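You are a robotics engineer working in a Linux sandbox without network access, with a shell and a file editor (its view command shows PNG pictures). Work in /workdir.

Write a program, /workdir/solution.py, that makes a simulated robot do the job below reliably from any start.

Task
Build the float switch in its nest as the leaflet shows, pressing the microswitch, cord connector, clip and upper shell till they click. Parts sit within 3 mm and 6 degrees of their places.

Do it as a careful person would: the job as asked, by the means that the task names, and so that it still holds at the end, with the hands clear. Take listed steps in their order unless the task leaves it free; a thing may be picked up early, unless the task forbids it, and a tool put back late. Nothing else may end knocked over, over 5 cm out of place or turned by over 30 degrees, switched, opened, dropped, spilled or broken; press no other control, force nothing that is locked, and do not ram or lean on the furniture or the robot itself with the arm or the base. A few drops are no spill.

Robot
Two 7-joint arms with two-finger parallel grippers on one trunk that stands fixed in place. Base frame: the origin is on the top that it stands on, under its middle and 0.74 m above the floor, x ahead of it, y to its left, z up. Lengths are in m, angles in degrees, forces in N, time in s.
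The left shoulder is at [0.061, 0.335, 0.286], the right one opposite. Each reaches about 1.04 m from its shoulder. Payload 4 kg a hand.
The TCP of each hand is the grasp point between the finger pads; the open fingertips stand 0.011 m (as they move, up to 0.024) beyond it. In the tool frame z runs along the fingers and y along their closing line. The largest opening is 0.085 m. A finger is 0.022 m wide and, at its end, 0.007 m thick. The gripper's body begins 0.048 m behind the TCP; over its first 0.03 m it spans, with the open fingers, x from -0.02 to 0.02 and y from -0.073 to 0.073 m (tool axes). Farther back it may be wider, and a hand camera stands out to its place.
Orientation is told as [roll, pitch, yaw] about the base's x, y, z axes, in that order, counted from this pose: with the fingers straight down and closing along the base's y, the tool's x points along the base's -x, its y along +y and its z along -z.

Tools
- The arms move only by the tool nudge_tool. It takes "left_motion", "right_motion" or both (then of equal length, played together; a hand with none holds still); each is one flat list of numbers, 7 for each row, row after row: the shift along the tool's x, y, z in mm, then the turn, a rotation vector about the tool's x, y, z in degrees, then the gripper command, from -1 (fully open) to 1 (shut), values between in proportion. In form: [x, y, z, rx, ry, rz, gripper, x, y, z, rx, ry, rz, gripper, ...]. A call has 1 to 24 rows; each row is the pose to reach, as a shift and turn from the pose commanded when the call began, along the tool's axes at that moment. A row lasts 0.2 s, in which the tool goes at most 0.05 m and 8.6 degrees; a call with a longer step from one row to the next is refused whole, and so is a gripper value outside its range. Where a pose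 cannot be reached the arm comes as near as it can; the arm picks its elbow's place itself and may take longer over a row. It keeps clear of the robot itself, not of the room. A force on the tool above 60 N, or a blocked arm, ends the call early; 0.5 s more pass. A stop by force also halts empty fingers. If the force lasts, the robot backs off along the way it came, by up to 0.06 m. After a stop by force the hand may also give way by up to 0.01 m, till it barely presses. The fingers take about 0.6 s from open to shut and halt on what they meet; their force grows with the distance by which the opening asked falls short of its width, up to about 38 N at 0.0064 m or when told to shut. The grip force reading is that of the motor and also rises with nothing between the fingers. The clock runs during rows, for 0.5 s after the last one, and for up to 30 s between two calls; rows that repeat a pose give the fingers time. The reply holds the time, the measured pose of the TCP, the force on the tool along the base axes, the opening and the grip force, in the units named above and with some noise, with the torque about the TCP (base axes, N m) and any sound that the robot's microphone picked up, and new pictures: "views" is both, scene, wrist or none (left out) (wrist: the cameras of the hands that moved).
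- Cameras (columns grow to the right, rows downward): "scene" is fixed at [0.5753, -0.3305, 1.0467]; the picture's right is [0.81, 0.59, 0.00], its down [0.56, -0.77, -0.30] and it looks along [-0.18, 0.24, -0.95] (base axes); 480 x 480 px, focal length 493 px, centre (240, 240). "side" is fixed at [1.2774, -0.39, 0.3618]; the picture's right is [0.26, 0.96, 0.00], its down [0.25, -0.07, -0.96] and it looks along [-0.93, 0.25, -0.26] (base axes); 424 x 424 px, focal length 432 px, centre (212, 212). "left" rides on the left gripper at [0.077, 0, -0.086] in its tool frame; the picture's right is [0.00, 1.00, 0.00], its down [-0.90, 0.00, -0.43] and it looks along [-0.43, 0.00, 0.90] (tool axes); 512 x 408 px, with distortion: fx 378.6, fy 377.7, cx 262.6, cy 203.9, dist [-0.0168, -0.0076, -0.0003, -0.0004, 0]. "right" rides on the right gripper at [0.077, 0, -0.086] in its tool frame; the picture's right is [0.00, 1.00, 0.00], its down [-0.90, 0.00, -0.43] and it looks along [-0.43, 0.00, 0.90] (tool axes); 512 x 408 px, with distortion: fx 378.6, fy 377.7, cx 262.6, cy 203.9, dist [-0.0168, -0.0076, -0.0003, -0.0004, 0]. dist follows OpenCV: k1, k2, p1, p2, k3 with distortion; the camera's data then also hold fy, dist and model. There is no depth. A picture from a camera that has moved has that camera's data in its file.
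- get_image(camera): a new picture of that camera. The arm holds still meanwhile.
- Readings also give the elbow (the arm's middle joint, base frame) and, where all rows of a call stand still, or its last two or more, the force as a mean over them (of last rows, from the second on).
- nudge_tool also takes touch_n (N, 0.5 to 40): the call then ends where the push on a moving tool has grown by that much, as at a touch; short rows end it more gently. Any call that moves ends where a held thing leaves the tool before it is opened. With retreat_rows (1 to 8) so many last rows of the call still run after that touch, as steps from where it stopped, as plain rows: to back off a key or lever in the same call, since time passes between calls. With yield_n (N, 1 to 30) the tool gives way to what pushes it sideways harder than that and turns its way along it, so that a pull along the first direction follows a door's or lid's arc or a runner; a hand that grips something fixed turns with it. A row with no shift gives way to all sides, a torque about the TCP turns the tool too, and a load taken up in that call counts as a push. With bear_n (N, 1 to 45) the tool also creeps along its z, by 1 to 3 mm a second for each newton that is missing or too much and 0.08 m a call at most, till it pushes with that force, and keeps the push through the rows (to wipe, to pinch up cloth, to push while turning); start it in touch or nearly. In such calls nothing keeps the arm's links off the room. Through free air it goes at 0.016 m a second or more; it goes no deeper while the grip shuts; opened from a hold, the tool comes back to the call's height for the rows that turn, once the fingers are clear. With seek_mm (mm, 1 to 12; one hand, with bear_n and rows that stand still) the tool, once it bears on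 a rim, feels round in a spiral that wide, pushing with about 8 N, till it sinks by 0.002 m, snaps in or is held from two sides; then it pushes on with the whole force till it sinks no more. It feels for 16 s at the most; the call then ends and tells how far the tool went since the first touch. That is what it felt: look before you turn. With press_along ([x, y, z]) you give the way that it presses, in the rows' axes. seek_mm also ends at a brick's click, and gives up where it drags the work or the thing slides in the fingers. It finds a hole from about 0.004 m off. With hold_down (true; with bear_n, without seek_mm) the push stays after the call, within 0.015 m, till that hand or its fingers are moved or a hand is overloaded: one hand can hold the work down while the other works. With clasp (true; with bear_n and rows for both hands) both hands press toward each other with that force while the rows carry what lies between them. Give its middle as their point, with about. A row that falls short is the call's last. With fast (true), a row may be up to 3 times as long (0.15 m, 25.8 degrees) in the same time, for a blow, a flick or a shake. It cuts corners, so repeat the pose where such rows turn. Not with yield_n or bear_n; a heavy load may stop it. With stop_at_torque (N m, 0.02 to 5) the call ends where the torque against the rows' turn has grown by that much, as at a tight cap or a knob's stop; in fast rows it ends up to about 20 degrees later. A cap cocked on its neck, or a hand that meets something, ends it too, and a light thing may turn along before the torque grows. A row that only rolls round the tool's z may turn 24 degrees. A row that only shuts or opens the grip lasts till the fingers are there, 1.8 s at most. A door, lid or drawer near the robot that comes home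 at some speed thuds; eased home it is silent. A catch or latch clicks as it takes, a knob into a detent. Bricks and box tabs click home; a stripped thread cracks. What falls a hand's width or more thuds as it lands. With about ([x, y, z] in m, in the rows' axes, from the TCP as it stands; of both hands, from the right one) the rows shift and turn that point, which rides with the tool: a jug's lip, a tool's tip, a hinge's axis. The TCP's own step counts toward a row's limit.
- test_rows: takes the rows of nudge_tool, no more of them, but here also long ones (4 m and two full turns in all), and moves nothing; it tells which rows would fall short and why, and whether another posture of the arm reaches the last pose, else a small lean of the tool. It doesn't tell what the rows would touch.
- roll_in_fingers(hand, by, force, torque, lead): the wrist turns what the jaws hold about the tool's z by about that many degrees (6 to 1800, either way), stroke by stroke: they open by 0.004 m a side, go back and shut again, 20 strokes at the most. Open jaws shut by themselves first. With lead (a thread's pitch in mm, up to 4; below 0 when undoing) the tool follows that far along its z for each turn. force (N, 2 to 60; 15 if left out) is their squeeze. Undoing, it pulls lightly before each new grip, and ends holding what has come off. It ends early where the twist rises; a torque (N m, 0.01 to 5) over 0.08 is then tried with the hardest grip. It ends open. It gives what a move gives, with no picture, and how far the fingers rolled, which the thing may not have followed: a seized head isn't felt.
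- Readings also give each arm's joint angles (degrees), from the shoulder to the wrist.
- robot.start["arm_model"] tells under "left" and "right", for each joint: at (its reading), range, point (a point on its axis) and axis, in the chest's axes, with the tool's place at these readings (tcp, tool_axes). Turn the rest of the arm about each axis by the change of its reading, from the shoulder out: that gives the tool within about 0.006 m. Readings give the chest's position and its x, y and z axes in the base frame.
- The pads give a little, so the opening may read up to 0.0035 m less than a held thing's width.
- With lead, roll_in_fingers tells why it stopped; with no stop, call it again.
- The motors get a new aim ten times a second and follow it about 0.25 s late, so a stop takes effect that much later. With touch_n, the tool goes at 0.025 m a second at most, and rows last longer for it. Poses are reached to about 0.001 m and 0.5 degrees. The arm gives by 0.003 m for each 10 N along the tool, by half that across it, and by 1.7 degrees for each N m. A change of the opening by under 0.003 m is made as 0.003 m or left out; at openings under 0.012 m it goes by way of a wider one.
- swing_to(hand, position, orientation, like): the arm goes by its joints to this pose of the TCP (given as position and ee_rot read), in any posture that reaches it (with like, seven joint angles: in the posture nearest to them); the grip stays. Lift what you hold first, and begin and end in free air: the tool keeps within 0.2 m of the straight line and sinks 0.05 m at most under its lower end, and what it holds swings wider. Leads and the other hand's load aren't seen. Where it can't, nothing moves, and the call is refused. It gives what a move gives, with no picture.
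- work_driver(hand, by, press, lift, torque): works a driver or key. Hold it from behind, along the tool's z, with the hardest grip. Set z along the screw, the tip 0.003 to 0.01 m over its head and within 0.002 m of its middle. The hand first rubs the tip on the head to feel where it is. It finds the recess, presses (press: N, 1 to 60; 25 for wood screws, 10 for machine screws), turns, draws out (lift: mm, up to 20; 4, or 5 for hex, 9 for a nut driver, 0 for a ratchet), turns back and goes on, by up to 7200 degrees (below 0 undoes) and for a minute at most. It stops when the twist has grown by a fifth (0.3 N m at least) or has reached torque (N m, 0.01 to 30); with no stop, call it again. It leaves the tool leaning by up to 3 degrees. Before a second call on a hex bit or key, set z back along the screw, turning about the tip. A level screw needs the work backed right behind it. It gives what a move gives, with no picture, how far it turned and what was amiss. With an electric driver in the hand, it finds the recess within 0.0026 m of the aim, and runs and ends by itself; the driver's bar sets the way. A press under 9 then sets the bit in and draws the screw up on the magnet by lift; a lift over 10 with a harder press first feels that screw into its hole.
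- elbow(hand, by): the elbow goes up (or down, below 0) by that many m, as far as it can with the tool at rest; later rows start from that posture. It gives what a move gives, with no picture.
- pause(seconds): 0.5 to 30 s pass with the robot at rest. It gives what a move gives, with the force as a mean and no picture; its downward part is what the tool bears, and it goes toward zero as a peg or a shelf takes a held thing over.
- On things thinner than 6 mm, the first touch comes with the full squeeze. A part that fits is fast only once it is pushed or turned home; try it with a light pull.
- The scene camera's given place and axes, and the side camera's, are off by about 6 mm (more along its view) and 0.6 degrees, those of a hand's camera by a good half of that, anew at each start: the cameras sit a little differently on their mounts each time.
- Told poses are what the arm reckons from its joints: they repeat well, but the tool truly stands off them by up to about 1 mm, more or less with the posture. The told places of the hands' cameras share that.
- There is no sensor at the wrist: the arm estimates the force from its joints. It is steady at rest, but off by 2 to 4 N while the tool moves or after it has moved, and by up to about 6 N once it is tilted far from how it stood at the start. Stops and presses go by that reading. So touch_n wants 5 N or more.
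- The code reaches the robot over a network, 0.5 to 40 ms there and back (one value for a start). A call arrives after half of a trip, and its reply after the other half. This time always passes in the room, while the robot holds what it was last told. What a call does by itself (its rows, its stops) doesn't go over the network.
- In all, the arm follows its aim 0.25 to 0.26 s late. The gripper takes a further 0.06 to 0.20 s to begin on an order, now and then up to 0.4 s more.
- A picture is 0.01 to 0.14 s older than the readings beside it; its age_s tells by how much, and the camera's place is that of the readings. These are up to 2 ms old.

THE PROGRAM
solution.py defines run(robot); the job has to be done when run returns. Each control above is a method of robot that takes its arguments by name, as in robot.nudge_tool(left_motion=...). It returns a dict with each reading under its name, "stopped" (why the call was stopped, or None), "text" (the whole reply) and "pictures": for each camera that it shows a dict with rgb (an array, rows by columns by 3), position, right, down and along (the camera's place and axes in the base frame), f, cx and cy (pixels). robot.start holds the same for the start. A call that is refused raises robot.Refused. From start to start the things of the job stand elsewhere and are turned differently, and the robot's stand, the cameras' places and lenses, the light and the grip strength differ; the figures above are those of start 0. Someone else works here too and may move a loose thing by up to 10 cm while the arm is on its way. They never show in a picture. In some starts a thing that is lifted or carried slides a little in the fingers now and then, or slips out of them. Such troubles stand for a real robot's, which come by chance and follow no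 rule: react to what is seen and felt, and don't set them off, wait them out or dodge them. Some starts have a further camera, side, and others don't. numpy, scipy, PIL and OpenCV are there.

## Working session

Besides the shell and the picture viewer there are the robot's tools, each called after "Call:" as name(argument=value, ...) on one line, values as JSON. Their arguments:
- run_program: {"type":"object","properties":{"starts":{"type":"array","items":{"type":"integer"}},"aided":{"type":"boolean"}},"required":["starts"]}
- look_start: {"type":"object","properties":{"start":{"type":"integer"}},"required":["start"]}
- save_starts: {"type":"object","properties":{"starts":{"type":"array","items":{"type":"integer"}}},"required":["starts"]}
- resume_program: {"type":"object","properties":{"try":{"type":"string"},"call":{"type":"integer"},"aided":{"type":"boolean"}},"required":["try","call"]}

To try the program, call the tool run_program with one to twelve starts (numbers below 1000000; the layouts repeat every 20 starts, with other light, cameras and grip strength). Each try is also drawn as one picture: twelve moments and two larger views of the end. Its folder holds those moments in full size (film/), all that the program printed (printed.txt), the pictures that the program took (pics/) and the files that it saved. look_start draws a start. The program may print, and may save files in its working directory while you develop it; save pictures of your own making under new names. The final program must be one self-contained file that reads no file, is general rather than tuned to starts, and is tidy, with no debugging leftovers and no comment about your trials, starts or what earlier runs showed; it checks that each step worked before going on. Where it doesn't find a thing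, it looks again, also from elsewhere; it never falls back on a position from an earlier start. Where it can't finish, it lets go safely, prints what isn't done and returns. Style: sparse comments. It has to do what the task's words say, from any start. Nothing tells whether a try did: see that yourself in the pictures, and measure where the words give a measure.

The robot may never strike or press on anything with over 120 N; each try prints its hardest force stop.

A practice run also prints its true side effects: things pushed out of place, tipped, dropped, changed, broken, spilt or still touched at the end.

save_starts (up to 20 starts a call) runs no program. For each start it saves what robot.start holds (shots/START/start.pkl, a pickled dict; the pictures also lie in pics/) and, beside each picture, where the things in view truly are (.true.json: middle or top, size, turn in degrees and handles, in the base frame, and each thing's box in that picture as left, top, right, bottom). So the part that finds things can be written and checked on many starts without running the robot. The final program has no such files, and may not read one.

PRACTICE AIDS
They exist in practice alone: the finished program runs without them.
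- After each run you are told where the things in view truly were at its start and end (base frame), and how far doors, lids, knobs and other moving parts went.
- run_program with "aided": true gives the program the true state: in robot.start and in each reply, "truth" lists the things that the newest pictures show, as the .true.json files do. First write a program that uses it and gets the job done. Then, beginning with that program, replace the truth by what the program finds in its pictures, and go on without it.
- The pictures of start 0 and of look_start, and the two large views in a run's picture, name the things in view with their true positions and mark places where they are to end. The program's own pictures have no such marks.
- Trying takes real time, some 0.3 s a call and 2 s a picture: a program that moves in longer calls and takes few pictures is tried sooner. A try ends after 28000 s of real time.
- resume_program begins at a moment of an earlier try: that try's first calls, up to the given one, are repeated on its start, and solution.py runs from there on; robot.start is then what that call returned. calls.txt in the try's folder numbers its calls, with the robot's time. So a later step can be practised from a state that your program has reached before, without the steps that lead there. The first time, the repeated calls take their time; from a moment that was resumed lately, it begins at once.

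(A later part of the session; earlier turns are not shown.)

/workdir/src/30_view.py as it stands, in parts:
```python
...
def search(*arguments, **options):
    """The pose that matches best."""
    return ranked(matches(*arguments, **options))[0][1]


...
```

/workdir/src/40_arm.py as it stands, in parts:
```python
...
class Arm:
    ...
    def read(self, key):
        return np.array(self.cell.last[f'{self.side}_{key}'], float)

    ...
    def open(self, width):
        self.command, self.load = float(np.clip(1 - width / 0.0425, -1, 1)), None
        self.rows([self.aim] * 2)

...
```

```bash
cd /workdir; python3 tools/rep.py 40 40 14 | cut -c1-200; python3 tools/rep.py 38 38 30 | grep -A16 start70 | cut -c1-200
```

```text
## 040_start100 DONE snaps 4 ['END sim time 411.7 calls 258 real 379']
    clip : grasp (-8, 0) False right width 0.033 lie 0.0
    clip : set down at (636.9 -56.5 0.0 | 0.0 0.0 -0.1)
    clip : astray clip score 17.993 share 0.708 [636.5 -56.    7.5] yaw -0.036 lean 0.004
## 040_start101 DONE snaps 4 ['END sim time 408.9 calls 260 real 380']
    microswitch : SLID (0.3 -0.1 -1.7 | 0.0 -0.5 0.0) kept 0.159 free 0.653 px 3.7
    steel ball : [nudge_tool t=255.6] stopped in row 4 (right hand): the held thing left the tool; the commanded pose is now the measured one
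    steel ball : TROUBLE Trouble('the steel ball slipped out of the fingers') 255.6 164
    steel ball : astray steel ball score 6.138 share 0.543 [616.5 -81.7   9.3] yaw -3.803 lean 0.002
    clip : SLID (0.1 0.0 -3.1 | 0.1 -0.2 0.0) kept 0.343 free 0.714 px 7.076
    clip : down (0.9 0.1 5.8 | -0.1 -0.2 0.0) [-0.4 -1.2  1.3] proud 5.959
    upper shell : down (0.7 0.2 2.6 | -0.0 -0.3 0.2) [-0.6 -0.2  2.2] proud 2.854
## 040_start102 DONE snaps 4 ['END sim time 346.8 calls 246 real 329']
## 040_start105 NOT DONE snaps 3 ['END sim time 724.4 calls 469 real 689']
    microswitch : down (0.7 -0.4 6.9 | -0.0 0.0 -0.1) [-0.2  0.   2.3] proud 6.915
    microswitch : down (0.7 -0.2 7.0 | -0.0 0.0 -0.1) [0.2 2.6 0.2] proud 7.017
    microswitch : down (1.3 -0.1 6.7 | -0.0 0.0 -0.0) [0.  2.  0.8] proud 6.744
    microswitch : down (1.4 -0.1 7.1 | -0.0 0.0 -0.0) [0.5 2.  0.2] proud 7.105
    microswitch : down (1.3 -0.2 6.9 | -0.0 0.0 -0.0) [-0.6  1.1  1.5] proud 6.904
    microswitch : down (1.7 0.2 6.6 | -0.0 0.0 0.0) [0.4 1.9 1. ] proud 6.653
    microswitch : down (1.9 0.0 6.8 | -0.0 0.0 -0.0) [-1.1  2.2  0.3] proud 6.817
    ball cage : grasp (0, 0) False right width 0.027 lie 0.0
    ball cage : set down at (422.0 -252.0 0.0 | 0.0 0.0 -45.2)
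    ball cage : astray ball cage score 14.676 share 0.543 [ 422.3 -251.4    6.9] yaw -45.14 lean 0.017
    striker : SLID (-1.4 -0.2 -2.0 | -0.1 1.7 0.1) kept 0.525 free 0.727 px 1.407
    striker : down (-0.7 0.1 11.9 | 0.0 -0.0 0.1) [0.3 0.9 0.8] proud 11.951
    striker : down (-1.1 0.1 11.7 | 0.0 -0.0 0.2) [-0.3  2.9  0.9] proud 11.752
    striker : down (-1.1 0.1 12.2 | 0.0 -0.0 0.1) [ 0.3 -0.3  0. ] proud 12.167
## 040_start85 DONE snaps 4 ['END sim time 575.4 calls 336 real 483']
    cord connector : SLID (-0.2 0.0 -1.1 | -0.0 0.0 -0.1) kept 0.389 free 0.823 px 2.042
    ball cage : grasp (0, 0) False right width 0.027 lie 0.0
    ball cage : set down at (398.0 -228.0 0.0 | 0.0 0.0 -45.0)
    ball cage : astray ball cage score 21.101 share 0.725 [ 398.7 -228.2    7. ] yaw -44.906 lean 0.019
    striker : grasp (8, 0) False left width 0.018 lie 0.0
    striker : set down at (171.9 -226.4 -0.2 | 0.0 0.0 -45.1)
    striker : astray striker score 10.777 share 0.739 [ 171.8 -227.3    9.3] yaw -46.44 lean 179.997
    steel ball : grasp (-8, 0) False left width 0.019 lie 0.0
    steel ball : set down at (196.1 -322.6 -0.0 | 0.0 0.0 134.9)
    steel ball : astray steel ball score 6.096 share 0.54 [ 196.6 -322.9    9.2] yaw 4.629 lean 0.001
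    steel ball : SLID (0.4 0.0 -3.5 | 0.0 -0.0 -0.0) kept 0.169 free 0.309 px 5.59
    steel ball : SLID (-0.4 0.8 0.7 | 0.0 0.0 0.0) kept 0.405 free 0.469 px 3.308
    steel ball : SLID (1.6 -0.8 1.3 | 0.0 -0.0 -0.0) kept 0.352 free 0.454 px 3.276
    steel ball : down (1.4 -0.7 8.7 | -0.1 0.1 -0.0) [-0.2 -1.3  1.2] proud 8.709
## 040_start92 DONE snaps 4 ['END sim time 405.4 calls 250 real 368']
    upper shell : down (-0.2 0.4 2.3 | 0.1 -0.1 -0.0) [ 1.9 -1.  -1.3] proud 2.426
## 040_start93 DONE snaps 4 ['END sim time 358.2 calls 240 real 334']
    upper shell : down (0.3 0.3 2.2 | -0.0 -0.1 -0.1) [-1.4 -1.1  3.9] proud 2.323
## 040_start94 DONE snaps 4 ['END sim time 432.3 calls 276 real 394']
    striker : SLID (-0.7 -0.0 -1.2 | 0.0 1.5 -0.1) kept 0.532 free 0.737 px 1.405
    striker : down (-1.2 -0.4 11.4 | 0.0 0.3 0.1) [ 3.2 -0.4 -0.2] proud 11.42
    upper shell : grasp (-8, -6) False right width 0.057 lie 0.0
    upper shell : set down at (719.3 -138.3 0.0 | 0.0 0.0 -0.1)
    upper shell : astray upper shell score 18.169 share 0.853 [ 719.5 -138.3   11.7] yaw -0.727 lean 0.02
    upper shell : SLID (-0.1 0.1 0.2 | 0.0 -1.3 0.3) kept 0.544 free 0.758 px 1.579
## 040_start95 DONE snaps 4 ['END sim time 658.4 calls 367 real 543']
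     : [nudge_tool t=2.3] left hand out of reach, approached as far as the arm can: row 3 (row 3: joint 6 at its end (1 is at the shoulder); short by 0.009 m and 0.0 degrees)
     : NOTE resync (0.0 0.3 8.3 | 0.0 0.0 0.0)
    cord connector : grasp (0, 0) False right width 0.016 lie 0.0
    cord connector : set down at (345.6 -275.5 0.0 | 0.0 0.0 -44.8)
    cord connector : astray cord connector score 8.682 share 0.544 [ 347.  -274.9    7.5] yaw -44.428 lean 0.003
    ball cage : grasp (-8, 0) False left width 0.027 lie 0.0
    ball cage : TROUBLE Trouble('the ball cage is not as it was seen') 250.2 155
    ball cage : grasp (-16, 0) False left width 0.027 lie 0.0
    ball cage : set down at (370.2 -276.0 0.0 | 0.0 0.0 -44.9)
    ball cage : astray ball cage score 20.394 share 0.703 [ 370.2 -276.9    9.2] yaw -44.743 lean 0.026
    steel ball : grasp (0, 0) False right width 0.019 lie 0.0
    steel ball : set down at (346.2 -252.0 -0.0 | 0.0 0.0 -44.9)
    steel ball : astray steel ball score 6.279 share 0.565 [ 347.2 -250.8    9.2] yaw -3.466 lean 0.001
    upper shell : grasp (0, 0) False right width 0.057 lie 0.0
## 040_start97 DONE snaps 4 ['END sim time 436.8 calls 270 real 397']
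    microswitch : TROUBLE Trouble('the microswitch is not as it was seen') 98.0 54
    microswitch : grasp (16, 0) False left width 0.028 lie 0.0
    microswitch : set down at (161.8 68.0 0.0 | 0.0 0.0 -0.1)
    microswitch : astray microswitch score 11.638 share 0.65 [162.6  67.9   4.4] yaw -0.51 lean 179.877
    cord connector : down (0.1 0.3 2.5 | -0.2 -0.0 -0.1) [-0.3 -0.5 -0.6] proud 2.553
    steel ball : SLID (-1.2 0.4 -1.0 | -0.0 -0.0 0.0) kept 0.258 free 0.433 px 1.958
    steel ball : SLID (1.6 -0.4 1.3 | 0.0 0.0 0.0) kept 0.332 free 0.459 px 2.243
    upper shell : down (0.1 0.5 5.6 | 0.1 -0.3 0.2) [-1.4  0.   0.5] proud 5.811
    upper shell : SLID (0.4 0.0 0.8 | 0.0 -3.5 0.1) kept 0.512 free 0.82 px 1.377
    upper shell : down (0.4 0.5 2.2 | -0.0 -0.3 -0.1) [-2.3 -0.1  4. ] proud 2.407
## 040_start98 DONE snaps 4 ['END sim time 441.2 calls 300 real 413']
    lower shell : TROUBLE Trouble('the fingers did not close on the lower shell') 48.3 38
    lower shell : astray lower shell score 31.712 share 0.765 [441.  130.2  10.3] yaw -28.749 lean 0.074
    microswitch : down (-0.0 -0.2 4.6 | -0.2 0.1 -0.2) [-0.4  1.8  1.9] proud 4.673
    microswitch : down (-0.1 -0.0 4.4 | -0.2 0.1 -0.1) [-0.4  2.   1.2] proud 4.49
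    microswitch : down (-0.1 -0.3 4.5 | -0.2 0.1 -0.1) [-0.5  1.   2. ] proud 4.562
    microswitch : down (0.2 -0.3 4.3 | -0.2 0.1 -0.1) [-1.2  1.   1.8] proud 4.389
    microswitch : down (0.2 -0.3 4.1 | -0.2 0.1 -0.1) [-0.6  1.6  1.2] proud 4.201
    microswitch : down (0.1 -0.2 4.4 | -0.2 0.1 -0.1) [-0.6  1.8  1.8] proud 4.473
## 040_start99 DONE snaps 4 ['END sim time 415.4 calls 267 real 381']
    ball cage : grasp (-8, 0) False left width 0.027 lie 0.0
    ball cage : set down at (302.0 -143.7 0.0 | 0.0 0.0 -0.1)
    ball cage : astray ball cage score 19.255 share 0.702 [ 301.9 -143.9    7.3] yaw -0.021 lean 0.018
## 038_start70 DONE snaps 4 ['END sim time 442.3 calls 317 real 422']
    cord connector : SLID (-0.9 -0.1 2.4 | -0.0 8.2 0.1) kept 0.329 free 0.516 px 6.052
    cord connector : down (-1.1 -0.2 1.9 | -0.1 8.5 -0.1) [ 0.1 -1.5  1.8] proud 3.783
    cord connector : down (-0.4 -0.3 10.2 | 0.1 0.1 -0.1) [-1.  -0.1  2.9] proud 10.254
    cord connector : down (-0.5 -0.2 10.4 | 0.2 0.1 0.0) [-2.  -1.   2.6] proud 10.427
    cord connector : down (0.3 -0.7 3.9 | -0.0 0.4 0.0) [-1.3  0.2  7.4] proud 4.025
    cord connector : down (-0.4 -0.3 5.3 | 0.2 0.2 0.0) [-1.2  0.5  1.8] proud 5.379
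    cord connector : down (0.1 -0.4 10.6 | 0.1 0.1 -0.0) [-1.1  0.3  3.4] proud 10.623
    cord connector : down (-0.1 -0.2 10.8 | 0.2 0.1 -0.0) [ 0.6 -0.5  2.5] proud 10.819
    cord connector : down (-0.2 -0.3 5.4 | -0.0 0.4 0.1) [1.9 0.1 1.9] proud 5.514
    cord connector : TROUBLE the cord connector does not go in 187.1 138
    cord connector : set down at (483.5 -150.4 0.0 | 0.0 0.0 -0.0)
    cord connector : SLID (0.4 0.0 -1.7 | 0.0 -6.8 -0.1) kept 0.493 free 0.691 px 3.05
    steel ball : [nudge_tool t=325.4] heard: thud / stopped in row 5 (right hand): the held thing left the tool; the commanded pose is now the measured one
    steel ball : TROUBLE the steel ball slipped out of the fingers 325.4 245
    steel ball : astray steel ball score 6.539 share 0.554 [431.3 -49.1  26.1] yaw -0.0 lean 0.0
## 038_start71 DONE snaps 4 ['END sim time 411.7 calls 262 real 366']
```

```bash
cd /workdir; awk '/===== microswitch/{p=1} /===== cord/{p=0} p' runs/040_start98/notes.txt | cut -c1-150; awk '/===== cord/{p=1} /===== ball cage/{p=0} p' runs/038_start70/notes.txt | grep -v "^nest moved\|stopped in row" | cut -c1-150 | head -70
```

```text
===== microswitch 101.8 64
recognise microswitch 0.679 (243.4 117.7 -0.1 | 0.0 -0.0 -42.2) colour 2.956
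recognise clip 0.581 (201.1 56.2 -0.0 | 0.0 0.0 124.5) colour 1.159
grasp (0, 0) True right width 0.028 lie None
track (244.9 115.9 0.2 | 0.0 -0.0 -42.0) 0.794
track (245.2 115.3 0.6 | 0.0 -0.0 -42.1) 0.673
gripped (245.5 115.5 0.6 | -0.0 0.2 -41.8) 0.571 width 0.028 in hand (0.6 0.0 0.3 | -0.2 0.2 0.2)
in hand (0.1 -0.0 0.4 | -0.0 -4.2 0.1) kept 0.814 free 0.893 px 2.151 0.028
in hand (0.3 -0.0 0.1 | -0.0 -4.7 0.1) kept 0.769 free 0.849 px 2.437 0.028
nest moved (0.5 0.5 3.2 | 0.0 -0.0 0.3) 0.96 / lower shell (0.1 0.2 0.1 | -0.0 0.0 -0.1) 0.82
hover error (-0.3 -0.3 38.9 | -0.1 0.2 -0.3)
in hand (0.2 -0.0 0.3 | -0.0 -4.8 0.1) kept 0.744 free 0.825 px 2.509 0.028
nest moved (0.1 0.2 -0.1 | 0.0 0.0 -0.1) 0.89 / lower shell (0.1 0.1 0.2 | 0.0 0.0 -0.1) 0.77
hover error (-0.1 -0.1 9.4 | -0.2 0.2 -0.1)
   [nudge_tool t=133.5] stopped in row 10 (right hand): the force on the tool changed by as much as was asked; the commanded pose now lies on the row'
in hand (-0.0 -0.0 0.7 | -0.0 -4.6 0.1) kept 0.712 free 0.841 px 2.408 0.028
down (-0.0 -0.2 4.6 | -0.2 0.1 -0.2) [-0.4  1.8  1.9] proud 4.673
in hand (0.1 -0.0 0.4 | -0.0 -4.5 0.1) kept 0.75 free 0.851 px 2.382 0.028
nest moved (-0.0 0.2 0.1 | 0.0 0.0 -0.0) 0.91 / lower shell (0.1 0.1 0.2 | 0.0 0.0 -0.1) 0.79
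hover error (0.1 -0.2 14.6 | -0.2 0.2 -0.0)
in hand (0.2 -0.0 0.3 | -0.0 -4.6 0.0) kept 0.737 free 0.828 px 2.383 0.028
nest moved (0.0 -0.3 0.1 | 0.0 0.0 -0.0) 0.91 / lower shell (0.1 0.2 0.2 | -0.0 0.0 -0.1) 0.76
hover error (-0.1 0.2 9.8 | -0.2 0.2 -0.1)
   [nudge_tool t=139.5] stopped in row 9 (right hand): the force on the tool changed by as much as was asked; the commanded pose now lies on the row's
in hand (0.0 -0.0 0.6 | -0.0 -4.7 0.0) kept 0.709 free 0.83 px 2.382 0.028
down (-0.1 -0.0 4.4 | -0.2 0.1 -0.1) [-0.4  2.   1.2] proud 4.49
in hand (0.3 -0.0 0.2 | -0.0 -4.6 0.0) kept 0.762 free 0.847 px 2.355 0.028
nest moved (-0.3 0.2 0.2 | 0.0 0.0 0.0) 0.91 / lower shell (0.2 0.2 0.2 | 0.0 0.0 -0.1) 0.78
hover error (-0.4 -0.4 14.8 | -0.2 0.2 -0.1)
in hand (0.2 0.0 0.3 | -0.0 -4.6 0.0) kept 0.74 free 0.838 px 2.368 0.028
nest moved (0.2 -0.1 -0.4 | 0.0 0.0 0.0) 0.90 / lower shell (0.1 0.2 0.2 | -0.0 0.0 -0.1) 0.76
hover error (-0.8 0.1 10.0 | -0.2 0.1 -0.1)
   [nudge_tool t=145.5] stopped in row 10 (right hand): the force on the tool changed by as much as was asked; the commanded pose now lies on the row'
in hand (0.0 -0.0 0.6 | 0.0 -4.5 -0.1) kept 0.7 free 0.841 px 2.296 0.028
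down (-0.1 -0.3 4.5 | -0.2 0.1 -0.1) [-0.5  1.   2. ] proud 4.562
in hand (0.0 -0.0 0.6 | 0.0 -4.5 -0.1) kept 0.732 free 0.864 px 2.29 0.028
nest moved (0.1 0.0 0.1 | 0.0 0.0 -0.0) 0.92 / lower shell (0.1 0.2 0.2 | 0.0 0.0 -0.1) 0.79
hover error (1.4 -0.6 14.5 | -0.2 0.2 -0.1)
in hand (0.1 -0.0 0.5 | 0.0 -4.5 -0.1) kept 0.734 free 0.857 px 2.297 0.028
nest moved (0.1 -0.1 -0.1 | 0.0 0.0 -0.0) 0.92 / lower shell (0.1 0.2 0.2 | 0.0 0.0 -0.1) 0.76
hover error (-0.2 0.1 9.7 | -0.2 0.2 -0.0)
   [nudge_tool t=151.6] stopped in row 10 (right hand): the force on the tool changed by as much as was asked; the commanded pose now lies on the row'
in hand (-0.0 -0.0 0.7 | 0.0 -4.5 -0.1) kept 0.699 free 0.835 px 2.287 0.028
down (0.2 -0.3 4.3 | -0.2 0.1 -0.1) [-1.2  1.   1.8] proud 4.389
in hand (0.1 -0.0 0.5 | 0.0 -4.5 -0.1) kept 0.733 free 0.856 px 2.276 0.028
nest moved (-0.3 0.1 0.0 | 0.0 0.0 0.0) 0.91 / lower shell (0.1 0.2 0.2 | -0.0 0.0 -0.1) 0.80
hover error (-0.6 -0.9 15.2 | -0.1 0.2 -0.1)
in hand (0.2 -0.0 0.4 | 0.0 -4.6 -0.1) kept 0.732 free 0.847 px 2.299 0.028
nest moved (0.2 -0.2 0.2 | 0.0 0.0 0.0) 0.91 / lower shell (0.1 0.2 0.2 | -0.0 0.0 -0.1) 0.79
hover error (0.1 -0.4 9.9 | -0.2 0.1 -0.1)
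   [nudge_tool t=157.9] stopped in row 10 (right hand): the force on the tool changed by as much as was asked; the commanded pose now lies on the row'
in hand (-0.0 -0.0 0.6 | 0.0 -4.6 -0.1) kept 0.713 free 0.852 px 2.29 0.028
down (0.2 -0.3 4.1 | -0.2 0.1 -0.1) [-0.6  1.6  1.2] proud 4.201
in hand (0.1 -0.0 0.5 | 0.0 -4.5 -0.2) kept 0.734 free 0.861 px 2.273 0.028
nest moved (-0.1 0.1 -0.5 | 0.0 0.0 0.0) 0.91 / lower shell (0.2 0.2 0.2 | 0.0 0.0 -0.1) 0.80
hover error (0.2 0.8 15.1 | -0.2 0.2 -0.1)
in hand (0.1 -0.0 0.5 | 0.0 -4.6 -0.1) kept 0.739 free 0.851 px 2.305 0.028
nest moved (0.0 0.1 0.3 | 0.0 0.0 0.0) 0.91 / lower shell (0.1 0.2 0.2 | 0.0 0.0 -0.1) 0.77
hover error (-0.0 0.2 9.9 | -0.2 0.2 -0.1)
   [nudge_tool t=164.1] stopped in row 9 (right hand): the force on the tool changed by as much as was asked; the commanded pose now lies on the row's
in hand (-0.0 -0.0 0.7 | 0.0 -4.6 -0.2) kept 0.697 free 0.849 px 2.276 0.028
down (0.1 -0.2 4.4 | -0.2 0.1 -0.1) [-0.6  1.8  1.8] proud 4.473
in hand (0.2 -0.0 0.4 | 0.0 -4.5 -0.1) kept 0.727 free 0.861 px 2.238 0.028
nest moved (-0.0 0.2 0.0 | 0.0 0.0 -0.0) 0.91 / lower shell (0.1 0.2 0.2 | 0.0 0.0 -0.1) 0.78
hover error (-1.2 -0.6 14.9 | -0.1 0.2 -0.1)
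in hand (0.1 -0.0 0.5 | 0.0 -4.6 -0.1) kept 0.717 free 0.837 px 2.278 0.028
nest moved (-0.1 -0.2 0.2 | 0.0 0.0 0.0) 0.91 / lower shell (0.1 0.2 0.2 | -0.0 0.0 -0.1) 0.77
hover error (-0.5 -0.0 9.6 | -0.2 0.2 -0.1)
in hand (-0.2 -0.0 0.8 | 0.0 -4.3 -0.1) kept 0.676 free 0.829 px 2.263 0.028
down (0.0 -0.1 -1.0 | -0.2 0.1 -0.2) [0.1 0.8 1.6] proud -0.905
nest moved (-0.1 0.2 -0.1 | 0.0 0.0 -0.0) 0.92 / lower shell (-0.5 0.1 0.1 | -0.0 -0.0 -0.1) 0.82
built microswitch (-0.6 0.1 2.1 | 0.1 -0.5 -0.2) 0.876 
press touch (-0.1 -1.5 3.5 | 0.0 0.0 0.0) [-0.1  2.4  4. ]
push 0.01 [-0.2  1.  17.7] (0.0 -1.7 3.6 | -0.3 0.0 0.1)
push 0.013 [ 0.3  1.1 25.5] (0.1 -1.9 3.7 | -0.4 0.1 0.1)
   [nudge_tool t=183.2] heard: snap
push 0.016 [ 0.9  0.6 30.5] (-0.3 -1.7 4.8 | -0.5 0.1 0.1)
===== cord connector 99.5 69
recognise cord connector 0.407 (508.4 103.9 0.1 | -0.0 0.0 -127.2) colour 0.45
recognise clip 0.591 (570.7 131.9 0.3 | 0.0 0.0 -149.4) colour 0.161
grasp (0, 0) True left width 0.016 lie None
track (507.9 103.3 0.1 | -0.0 -0.0 -126.4) 0.506
track (507.8 103.1 0.0 | -0.0 -0.0 -126.8) 0.477
gripped (508.1 103.4 0.0 | -0.0 -0.1 -126.6) 0.529 width 0.016 in hand (-0.3 0.1 0.0 | -0.0 -0.1 -0.1)
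in hand (0.2 -0.0 0.2 | 0.0 -0.0 0.1) kept 0.594 free 0.607 px 0.223 0.016
in hand (-0.4 -0.0 -0.3 | -0.0 0.9 0.1) kept 0.613 free 0.64 px 0.28 0.016
hover error (-0.4 -0.4 45.7 | -0.1 0.2 -0.1)
in hand (-0.2 -0.0 -0.1 | 0.0 0.9 -0.0) kept 0.635 free 0.656 px 0.25 0.016
hover error (-1.1 0.2 17.4 | -0.1 0.2 -0.1)
in hand (-0.9 -0.1 2.4 | -0.0 8.2 0.1) kept 0.329 free 0.516 px 6.052 0.016
SLID (-0.9 -0.1 2.4 | -0.0 8.2 0.1) kept 0.329 free 0.516 px 6.052 
down (-1.1 -0.2 1.9 | -0.1 8.5 -0.1) [ 0.1 -1.5  1.8] proud 3.783
in hand (0.1 0.0 -0.2 | -0.0 -1.1 0.1) kept 0.549 free 0.576 px 0.564 0.016
hover error (-0.5 -0.6 20.4 | -0.1 8.4 -0.0)
in hand (0.5 -0.0 -1.5 | 0.0 -6.4 0.0) kept 0.495 free 0.648 px 2.773 0.016
hover error (-0.6 0.5 17.7 | 0.1 0.1 0.0)
in hand (0.2 -0.0 -1.1 | 0.0 -3.6 -0.0) kept 0.524 free 0.616 px 1.786 0.016
down (-0.4 -0.3 10.2 | 0.1 0.1 -0.1) [-1.  -0.1  2.9] proud 10.254
in hand (0.1 -0.1 -0.4 | -0.0 -1.6 0.1) kept 0.492 free 0.528 px 0.884 0.016
hover error (-1.7 -0.2 22.2 | 0.1 0.1 0.0)
in hand (0.5 0.0 -1.4 | 0.0 -6.3 -0.1) kept 0.508 free 0.63 px 2.753 0.016
hover error (-0.8 -0.0 17.5 | 0.1 0.1 0.1)
in hand (0.1 0.0 -0.9 | 0.0 -2.8 -0.1) kept 0.516 free 0.591 px 1.494 0.016
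down (-0.5 -0.2 10.4 | 0.2 0.1 0.0) [-2.  -1.   2.6] proud 10.427
in hand (0.1 -0.0 -0.6 | 0.0 -1.7 -0.1) kept 0.507 free 0.57 px 1.021 0.016
hover error (0.2 0.1 22.0 | 0.1 0.1 0.0)
in hand (-0.5 0.1 -2.3 | 0.0 -3.2 -0.2) kept 0.481 free 0.508 px 2.75 0.016
hover error (-1.5 0.4 16.9 | 0.1 0.1 0.0)
in hand (0.1 -0.0 -0.9 | -0.0 -2.5 -0.0) kept 0.505 free 0.56 px 1.319 0.016
down (0.3 -0.7 3.9 | -0.0 0.4 0.0) [-1.3  0.2  7.4] proud 4.025
in hand (0.9 -0.1 2.1 | -0.0 -0.6 0.1) kept 0.486 free 0.556 px 2.131 0.016
hover error (-1.7 -0.5 17.8 | 0.1 0.1 0.1)
in hand (0.5 -0.0 -1.4 | 0.0 -6.2 -0.0) kept 0.494 free 0.638 px 2.679 0.016
hover error (-0.6 0.4 17.0 | 0.1 0.1 0.1)
in hand (0.6 -0.0 1.9 | -0.0 0.6 0.0) kept 0.494 free 0.587 px 2.432 0.016
down (-0.4 -0.3 5.3 | 0.2 0.2 0.0) [-1.2  0.5  1.8] proud 5.379
in hand (-0.4 0.1 -2.4 | 0.0 -3.8 -0.2) kept 0.514 free 0.56 px 2.925 0.016
hover error (-0.1 1.5 22.0 | 0.1 0.1 0.1)
in hand (0.4 -0.1 -1.4 | -0.0 -6.0 0.1) kept 0.494 free 0.628 px 2.605 0.016
hover error (-0.3 0.1 16.9 | 0.1 0.1 0.1)
in hand (0.1 -0.0 -1.1 | 0.0 -3.2 -0.0) kept 0.521 free 0.614 px 1.677 0.016
down (0.1 -0.4 10.6 | 0.1 0.1 -0.0) [-1.1  0.3  3.4] proud 10.623
in hand (1.2 -0.0 1.9 | -0.0 -2.1 0.1) kept 0.514 free 0.584 px 1.733 0.016
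hover error (-2.0 -0.3 21.9 | 0.1 0.1 0.1)
in hand (0.5 -0.0 -1.3 | 0.0 -6.1 -0.1) kept 0.515 free 0.643 px 2.586 0.016
hover error (-1.0 -0.1 17.4 | 0.1 0.1 0.0)
in hand (0.1 0.0 -1.3 | 0.0 -3.8 -0.1) kept 0.5 free 0.635 px 2.014 0.016
down (-0.1 -0.2 10.8 | 0.2 0.1 -0.0) [ 0.6 -0.5  2.5] proud 10.819
in hand (1.1 -0.0 2.1 | -0.0 -1.3 0.1) kept 0.504 free 0.611 px 1.812 0.016
hover error (2.4 -0.1 22.0 | 0.1 0.1 0.1)
in hand (-0.1 -0.0 -1.9 | -0.0 -4.4 0.0) kept 0.489 free 0.591 px 2.671 0.016
hover error (-0.3 -0.0 16.9 | 0.1 0.2 0.1)
in hand (0.5 -0.0 1.8 | -0.0 0.4 -0.0) kept 0.499 free 0.588 px 2.297 0.016
down (-0.2 -0.3 5.4 | -0.0 0.4 0.1) [1.9 0.1 1.9] proud 5.514
TROUBLE the cord connector does not go in 187.1 138
===== cord connector 187.1 138
set down at (483.5 -150.4 0.0 | 0.0 0.0 -0.0)
in hand (0.4 0.0 -1.7 | 0.0 -6.8 -0.1) kept 0.493 free 0.691 px 3.05 0.016
SLID (0.4 0.0 -1.7 | 0.0 -6.8 -0.1) kept 0.493 free 0.691 px 3.05 
in hand (0.1 0.0 0.1 | -0.0 0.0 -0.0) kept 0.673 free 0.675 px 0.051 0.016
===== cord connector 198.3 145
recognise cord connector 0.513 (484.2 -150.4 0.0 | 0.0 -0.0 -0.1) colour 0.083
grasp (0, 0) True right width 0.016 lie None
mount right [-0.558   2.7645  2.8713] [ 0.1075 -0.1637 -0.1565] 0.77
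mount right [-0.4715  2.573   2.5171] [ 0.0605 -0.2091 -0.1601] 0.809
mount right [-0.465   2.8506  3.2703] [ 0.137  -0.1924 -0.1036] 0.792
mount right [-0.4711  2.6818  2.6928] [ 0.1094 -0.1933 -0.117 ] 0.823
```

```bash
cd /workdir; grep -n "^mount\|=====\|press touch\|^nest (" runs/040_start98/notes.txt | cut -c1-150; sed -n 14,50p runs/040_start98/notes.txt | cut -c1-150; python3 - <<'EOF'
import glob,re
import numpy as np
for d in sorted(glob.glob('/workdir/runs/03[6-9]_*')+glob.glob('/workdir/runs/040_*')):
    L=open(d+'/notes.txt').read().splitlines()
    z=[float(re.search(r'\((\S+) (\S+) (\S+) \|',l)[3]) for l in L if l.startswith('press touch')]
    n=[float(re.search(r'\((\S+) (\S+) (\S+) \|',l)[3]) for l in L if l.startswith('nest moved')]
    if max(np.abs(z),default=0)>1.6 or max(np.abs(n))>1.6: print(d[-12:],z,'nest dz max',max(n,key=abs))
EOF
```

```text
1:nest (302.0 -148.5 0.0 | 0.0 0.0 -92.0) 0.817
3:mount left [-1.3704 -0.8975  1.8673] [ 0.1857 -0.1999 -0.0336] 0.676
4:mount left [-1.362  -0.8175  2.0525] [ 0.2266 -0.2036 -0.0591] 0.676
5:mount left [-1.2278 -1.0264  1.9829] [ 0.139  -0.2526  0.0041] 0.705
6:mount left [-1.2462 -0.8556  2.37  ] [ 0.1869 -0.2424 -0.0169] 0.711
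7:nest (299.4 -152.7 0.6 | 0.0 0.0 -90.1) 0.63 [0.63, 0.28]
16:===== lower shell 17.0 15
19:mount right [-1.3955  5.248  10.7344] [-0.2097  0.0727  0.0848] 0.437
20:mount right [0.9183 1.2196 8.2695] [-0.1607  0.0812 -0.0645] 0.323
21:mount right [-1.4376  5.3544 10.8082] [-0.133   0.1205  0.1429] 0.526
22:mount right [-1.2852  7.3252  7.4582] [-0.0316  0.0307  0.0933] 0.475
23:mount right [-1.4836  4.5189 11.9153] [-0.1804  0.0909  0.0121] 0.531
24:mount right [-1.462   5.1997 11.6124] [-0.1417  0.1291  0.1206] 0.516
28:===== lower shell 48.3 38
47:===== microswitch 101.8 64
119:press touch (-0.1 -1.5 3.5 | 0.0 0.0 0.0) [-0.1  2.4  4. ]
124:===== cord connector 187.3 138
143:press touch (-0.1 -0.3 -0.4 | -0.0 -0.1 0.0) [ 0.6 -1.2  2.1]
147:===== ball cage 240.2 169
164:===== striker 277.1 191
181:===== steel ball 301.7 213
198:===== clip 326.5 235
216:press touch (-0.3 -1.2 3.9 | -0.2 -0.1 0.0) [1.1 0.4 3.5]
219:===== upper shell 374.9 266
236:press touch (-0.2 -0.5 2.8 | 0.0 0.0 0.0) [-1.1  1.6  4.3]
spot clip [0.1989 0.0579 0.    ] [0.5]
spot upper shell [ 0.3079 -0.4303  0.    ] [0.0, 15.8]
===== lower shell 17.0 15
recognise lower shell 0.69 (418.8 92.3 0.3 | 0.0 -0.0 -31.4) colour 0.44
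grasp (0, 0) True right width 0.052 lie None
mount right [-1.3955  5.248  10.7344] [-0.2097  0.0727  0.0848] 0.437
mount right [0.9183 1.2196 8.2695] [-0.1607  0.0812 -0.0645] 0.323
mount right [-1.4376  5.3544 10.8082] [-0.133   0.1205  0.1429] 0.526
mount right [-1.2852  7.3252  7.4582] [-0.0316  0.0307  0.0933] 0.475
mount right [-1.4836  4.5189 11.9153] [-0.1804  0.0909  0.0121] 0.531
mount right [-1.462   5.1997 11.6124] [-0.1417  0.1291  0.1206] 0.516
track (419.5 91.6 2.9 | 0.0 -0.0 -31.2) 0.792
track (419.5 91.8 3.4 | 0.0 0.1 -31.2) 0.744
TROUBLE Trouble('the fingers did not close on the lower shell') 48.3 38
===== lower shell 48.3 38
guesses lower shell [9.86, 9.37, 7.99, 7.03, 6.89, 6.48, 6.4, 6.38]
astray lower shell score 31.712 share 0.765 [441.  130.2  10.3] yaw -28.749 lean 0.074 
astray took 3.766 views 40 42
grasp (0, 0) True left width 0.052 lie None
track (440.5 131.2 0.9 | -0.0 -0.0 -28.8) 0.703
track (440.3 130.8 0.7 | -0.0 -0.0 -28.8) 0.679
gripped (440.4 131.0 0.5 | 0.1 0.2 -28.7) 0.623 width 0.052 in hand (0.0 0.1 -0.5 | 0.0 0.2 0.2)
in hand (0.5 0.0 -0.4 | 0.0 0.3 -0.0) kept 0.607 free 0.62 px 1.455 0.052
in hand (0.2 0.0 -0.3 | -0.0 -0.2 0.0) kept 0.613 free 0.62 px 0.267 0.052
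nest moved (-0.1 -0.1 -0.4 | 0.0 -0.0 0.1) 0.69
hover error (0.5 -0.5 51.9 | -0.1 -0.1 -0.0)
in hand (-0.0 -0.0 -0.0 | -0.0 0.1 0.1) kept 0.609 free 0.612 px 0.158 0.052
nest moved (0.3 0.3 0.2 | 0.0 0.0 -0.1) 0.72
hover error (-0.6 -0.1 7.3 | 0.1 0.1 -0.0)
in hand (-0.2 -0.0 0.2 | 0.0 0.1 0.0) kept 0.651 free 0.66 px 0.24 0.052
down (-0.1 -0.3 0.1 | 0.0 0.0 -0.1) [ 0.  -0.4  5.5] proud 0.162
nest moved (0.1 0.1 -0.1 | 0.0 -0.0 -0.0) 0.73 / lower shell (-0.0 0.1 0.0 | -0.0 0.0 -0.0) 0.69
built lower shell (-0.6 0.1 0.8 | -0.1 0.6 -0.0) 0.722 
===== microswitch 101.8 64
recognise microswitch 0.679 (243.4 117.7 -0.1 | 0.0 -0.0 -42.2) colour 2.956
recognise clip 0.581 (201.1 56.2 -0.0 | 0.0 0.0 124.5) colour 1.159
grasp (0, 0) True right width 0.028 lie None
/037_start60 [-0.2, -0.6, -0.6, -1.3] nest dz max -2.1
/037_start62 [-0.6, -0.9, -0.0, -0.7] nest dz max 4.3
/037_start64 [-1.1, -1.0, 0.2, -1.2] nest dz max 1.9
/038_start72 [-1.0, -0.1, -0.5, -1.1] nest dz max -1.7
/038_start79 [-0.3, -0.7, 0.1, -1.1] nest dz max -2.1
/039_start86 [-0.7, -0.5, -0.1, -1.1] nest dz max 1.7
040_start101 [-0.7, -0.7, -0.3, -0.9] nest dz max -2.4
/040_start94 [-1.0, -1.0, -0.0, -2.0] nest dz max -2.2
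/040_start98 [3.5, -0.4, 3.9, 2.8] nest dz max 3.2
/040_start99 [-0.7, -1.2, 0.1, -1.4] nest dz max 1.8
```

```bash
cd /workdir; sed -n 76,260p src/30_view.py
```

```text
        return (T[:3, 3] + rays * ((z - T[2, 3]) / np.minimum(rays[:, 2:], -0.01))).reshape(*np.shape(uv)[:-1], 3)

    def inside(self, uv, margin=0):
        return np.all((uv >= margin) & (uv <= self.size - 1 - margin), axis=-1)

    def covered(self, spheres=(), faces=()):
        """A mask of the pixels behind the fingers, some spheres and some triangles."""
        mask = np.zeros(self.size[::-1], np.uint8)
        for *centre, radius in spheres:
            x, y, z = apply(inv(self.pose), centre)
            if z > radius and math.hypot(x, y) < 1.2 * z:
                u, v = self.project([centre])[0]
                cv2.circle(mask, (int(u), int(v)), int(self.f[0] * radius * math.hypot(x, y, z) / z ** 2), 1, -1)
        triangles = np.vstack([self.fingers, *faces])
        cam = apply(inv(self.pose), triangles.reshape(-1, 3))
        uv = np.clip(self.pixels(cam), -3000, 3000).reshape(-1, 3, 2)
        for corners in uv[(cam[:, 2].reshape(-1, 3) > 0.01).all(1)]:
            cv2.fillConvexPoly(mask, np.round(corners).astype(np.int32), 1)
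        return cv2.dilate(mask, np.ones((3, 3))).astype(np.float32)

    def sample(self, image, uv):
        flat = uv.reshape(-1, uv.shape[-2], 2).astype(np.float32)
        out = cv2.remap(image, flat[..., 0], flat[..., 1], cv2.INTER_LINEAR, borderMode=cv2.BORDER_REPLICATE)
        return out.reshape(uv.shape[:-1] + image.shape[2:])


class Edges:
    """A model's visible edge points in one view, with the picture's contrast across each."""
    STEP = 0.5

    def __init__(self, view, model, T, reach, others=(), spacing=3.5):
        self.view, self.reach = view, reach
        eye = view.pose[:3, 3]
        local_eye = apply(inv(T), eye)
        self.scale = np.linalg.norm(local_eye - model.middle) / view.f[0]
        local, along = model.outline(local_eye, spacing * self.scale)
        pts = apply(T, local)
        uv = view.project(pts)
        tangent = unit(view.project(apply(T, local + 1e-4 * along)) - uv)
        normal = tangent[:, ::-1] * [1, -1]
        keep = view.inside(uv, 4) & ~hidden(eye, pts, model.faces(T))
        cover = np.vstack([view.fingers, *others])
        if len(cover) and keep.any():
            across = normal @ view.pose[:3, :2].T * 2.5 * self.scale
            lifted = pts + unit(eye - pts) * 0.001
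            keep &= ~(hidden(eye, lifted + across, cover) | hidden(eye, lifted - across, cover))
        self.local, self.uv, self.normal, tangent = local[keep], uv[keep], normal[keep], tangent[keep]
        self.offsets = np.arange(-reach - 1, reach + 1.01, self.STEP)
        self.contrast = np.zeros((len(self.uv), len(self.offsets)))
        if reach and len(self.uv):
            spots = self.uv[:, None] + self.offsets[None, :, None] * self.normal[:, None]
            profile = np.mean([view.sample(view.features, spots + k * tangent[:, None])
                               for k in (-1.5, -0.5, 0.5, 1.5)], axis=0)
            self.contrast[:, 1:-1] = np.linalg.norm(profile[:, 2:] - profile[:, :-2], axis=2)

    def cells(self):
        """The direction, row and column of each point in the view's oriented contrast."""
        u, v = np.round(self.uv).astype(int).T
        return np.round(np.arctan2(self.normal[:, 1], self.normal[:, 0]) * 8 / np.pi).astype(int) % 8, v, u

    def moved(self, T):
        """How far each point lies along its normal at another pose, in pixels."""
        return ((self.view.project(apply(T, self.local)) - self.uv) * self.normal).sum(1)

    def match(self, spread):
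        """The offset of the likeliest contrast peak for each point, and its weight."""
        c = self.contrast
        peak = np.zeros(c.shape, bool)
        peak[:, 2:-2] = (c[:, 2:-2] >= c[:, 1:-3]) & (c[:, 2:-2] > c[:, 3:-1])
        merit = peak * c / (c + 0.1) * np.exp(-0.5 * (self.offsets / spread) ** 2)
        k = np.clip(merit.argmax(1), 1, c.shape[1] - 2)
        i = np.arange(len(c))
        a, b, e = c[i, k - 1], c[i, k], c[i, k + 1]
        fine = np.clip(0.5 * (a - e) / np.minimum(a - 2 * b + e, -1e-6), -0.5, 0.5)
        return self.offsets[k] + fine * self.STEP, (merit[i, k] > 0) * b ** 2 / (b ** 2 + 0.04 ** 2)


def fit(views, model, T, sigma, anchor=None, others=(), spreads=(3, 2, 1.3, 1, 0.8)):
    """The pose near T that lays a model's edges on the pictures' edges, and the share of them found.

    sigma is how far T may be off (mm and degrees) along and about the anchor's axes.
    """
    anchor = T if anchor is None else anchor
    scale = np.r_[np.multiply(sigma[:3], MM), np.radians(sigma[3:])]
    x, found = np.zeros(6), [0.0]

    def at(x):
        return anchor @ twist(x * scale) @ inv(anchor) @ T

    for spread in spreads:
        H, b, found = np.eye(6), -x, []
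        for view in views:
            edges = Edges(view, model, at(x), int(2 * spread + 2), others)
            if len(edges.uv) > 5:
                d, w = edges.match(spread)
                found += list(w * np.exp(-0.5 * (d / 0.7) ** 2))
                w = w / (1 + (d / (0.6 * spread)) ** 2) ** 2
                J = np.array([edges.moved(at(x + 0.01 * u)) for u in np.eye(6)]) / 0.01
                H, b = H + (J * w) @ J.T, b + J @ (w * d)
        x = x + np.linalg.solve(H, b)
    return at(x), float(np.sum(found) / max(len(found), 25))


def matches(view, model, poses, reach, others=(), level=True):
    """Slides each pose over the picture by up to reach (m), level or square to the view; its best score and place."""
    eye = view.pose[:3, 3]
    r = int(np.clip(reach * view.f[0] / np.linalg.norm(eye - poses[0][:3, 3]), 2, 70))
    windows = np.lib.stride_tricks.sliding_window_view(
        np.pad(view.oriented, ((0, 0), (r, r), (r, r))), (2 * r + 1, 2 * r + 1), axis=(1, 2))
    for T in poses:
        edges = Edges(view, model, T, 0, others, spacing=3 + np.ptp(model.vertices) / 0.04)
        if len(edges.uv) < 8:
            yield -math.inf, T
            continue
        score = (windows[edges.cells()].sum(0) - CHANCE * len(edges.uv)) / math.sqrt(len(edges.uv))
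        best = np.array(np.unravel_index(score.argmax(), score.shape))[::-1] - r
        middle = apply(T, model.middle)
        if level:
            by = view.ground(view.project(middle[None]) + best, middle[2])[0] - middle
        else:
            by = view.pose[:3, :2] @ (best / view.f) * ((middle - eye) @ view.pose[:3, 2])
        yield float(score.max()), shift(*by) @ T


def ranked(hits):
    return sorted(hits, key=lambda hit: -hit[0])


def search(*arguments, **options):
    """The pose that matches best."""
    return ranked(matches(*arguments, **options))[0][1]


def refine(view, model, T, reach, sigma, others=(), yaws=(0,)):
    """Short searches about a pose, each followed by a fit with sigma along the base's axes; the best of them."""
    hits = matches(view, model, [shift(*T[:3, 3]) @ turn(z=a) @ frame(T[:3, :3]) for a in yaws], reach, others)
    return best_of(fit([view], model, T, sigma, shift(*T[:3, 3]), others) for _, T in hits)


def best_of(results):
    return max(results, key=lambda result: result[1])


def backward(view, part, T, share, others=()):
    """Whether a picture shows a part rather the other way round than in a pose that has some share of its edges."""
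    _, turned = fit([view], part.model, T @ part.half_turn, (1.5,) * 6, others=others)
    return len(part.turns) == 1 and turned > share + 0.04


def sift(view, part, bench, known):
    """The view with only the edges that lie near a part's colour and belong to no known model."""
    colour = part.round | (part.mismatch(log_colour(cv2.GaussianBlur(view.rgb, (0, 0), 1)) - bench) < 25)
    taken = np.zeros(view.oriented.shape, bool)
    for model, T in known:
        taken[Edges(view, model, T, 0, spacing=1).cells()] = True
    sifted = copy.copy(view)
    sifted.oriented = (view.oriented * ndimage.maximum_filter(colour, 7)
                       * ~ndimage.maximum_filter(taken, (3, 5, 5), mode='wrap'))
    return sifted


def stereo(views, model, poses, reach):
    """Each pose moved to where two views agree on it, with its score."""
    eyes = np.array([view.pose[:3, 3] for view in views])
    for (first, A), (second, B) in zip(*(matches(view, model, poses, reach, level=False) for view in views)):
        rays = unit([apply(A, model.middle), apply(B, model.middle)] - eyes)
        a, b = eyes + np.linalg.lstsq(rays.T * [1, -1], eyes[1] - eyes[0], rcond=None)[0][:, None] * rays
        miss = max(0, np.linalg.norm(a - b) / MM - 2)
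        yield first + second - miss / 2, shift(*(a + b) / 2 - apply(A, model.middle)) @ A


def tumble(views, part, middle):
    """Poses of a part with its middle near a point, turned anyhow, that two views agree on; the best first."""
    model, rng = part.model, np.random.default_rng(0)
    turns = [T[:3, :3] for T in part.lies()] + list(Rotation.random(1500 * part.small, rng).as_matrix())
    hits = ranked(stereo(views, model, [frame(R, middle - R @ model.middle) for R in turns], 0.016))
    for spread in np.radians([] if part.round else [9, 6, 3]):
        parents = part.distinct(hits, 12, 15)
        poses = [T @ shift(*model.middle) @ twist(np.r_[0, 0, 0, rng.normal(0, spread, 3)]) @ shift(*-model.middle)
                 for T in parents for _ in range(25)]
        hits = ranked(stereo(views, model, parents + poses, 0.005))
    return part.distinct(hits, 6, 15)


def agreement(views, model, T, others):
```

```bash
cd /workdir; python3 - <<'EOF'
import glob,re
import numpy as np
for d in sorted(glob.glob('/workdir/runs/03[6-9]_*')+glob.glob('/workdir/runs/040_*')):
    L=open(d+'/notes.txt').read().splitlines()
    for s in ('left','right'):
        M=[[float(x) for x in re.findall(r'-?\d+\.?\d*(?:e-?\d+)?',l)] for l in L if l.startswith('mount '+s)]
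        if not M: continue
        M=np.array(M); 
        if M[:,6].min()<0.62 or np.ptp(M[:,:3],axis=0).max()>1.2 or np.abs(M[:,:3]).max()>9: print(d[-12:],s,np.median(M[:,:3],0).round(1),'ptp',np.ptp(M[:,:3],axis=0).round(1),M[:,6].round(2))
EOF
```

```text
/036_start51 right [-1.3  0.   7.7] ptp [0.1 0.4 0.5] [0.64 0.63 0.61 0.64]
/036_start53 left [ 0.7  0.2 -1.8] ptp [0.2 1.  2.7] [0.54 0.81 0.82 0.78]
/038_start73 left [ 1.1 -0.9  5.4] ptp [0.  0.8 2. ] [0.53 0.79 0.77 0.76]
/038_start73 right [-1.6  0.1  4.9] ptp [0.2 0.5 1.2] [0.67 0.68 0.62 0.66]
/038_start75 right [ 4.5  1.2 -2.4] ptp [0.2 0.4 0.5] [0.6  0.61 0.63 0.64]
/039_start81 left [0.2 0.2 2.2] ptp [0.2 0.5 1.4] [0.62 0.68 0.68 0.65]
040_start105 right [ 0.6 -2.1 -0. ] ptp [0.4 0.3 0.9] [0.56 0.57 0.57 0.6 ]
/040_start94 right [-1.9  3.6  9.5] ptp [0.5 1.3 2.1] [0.46 0.46 0.65 0.7 ]
/040_start98 right [-1.4  5.2 10.8] ptp [2.4 6.1 4.5] [0.44 0.32 0.53 0.48 0.53 0.52]
```

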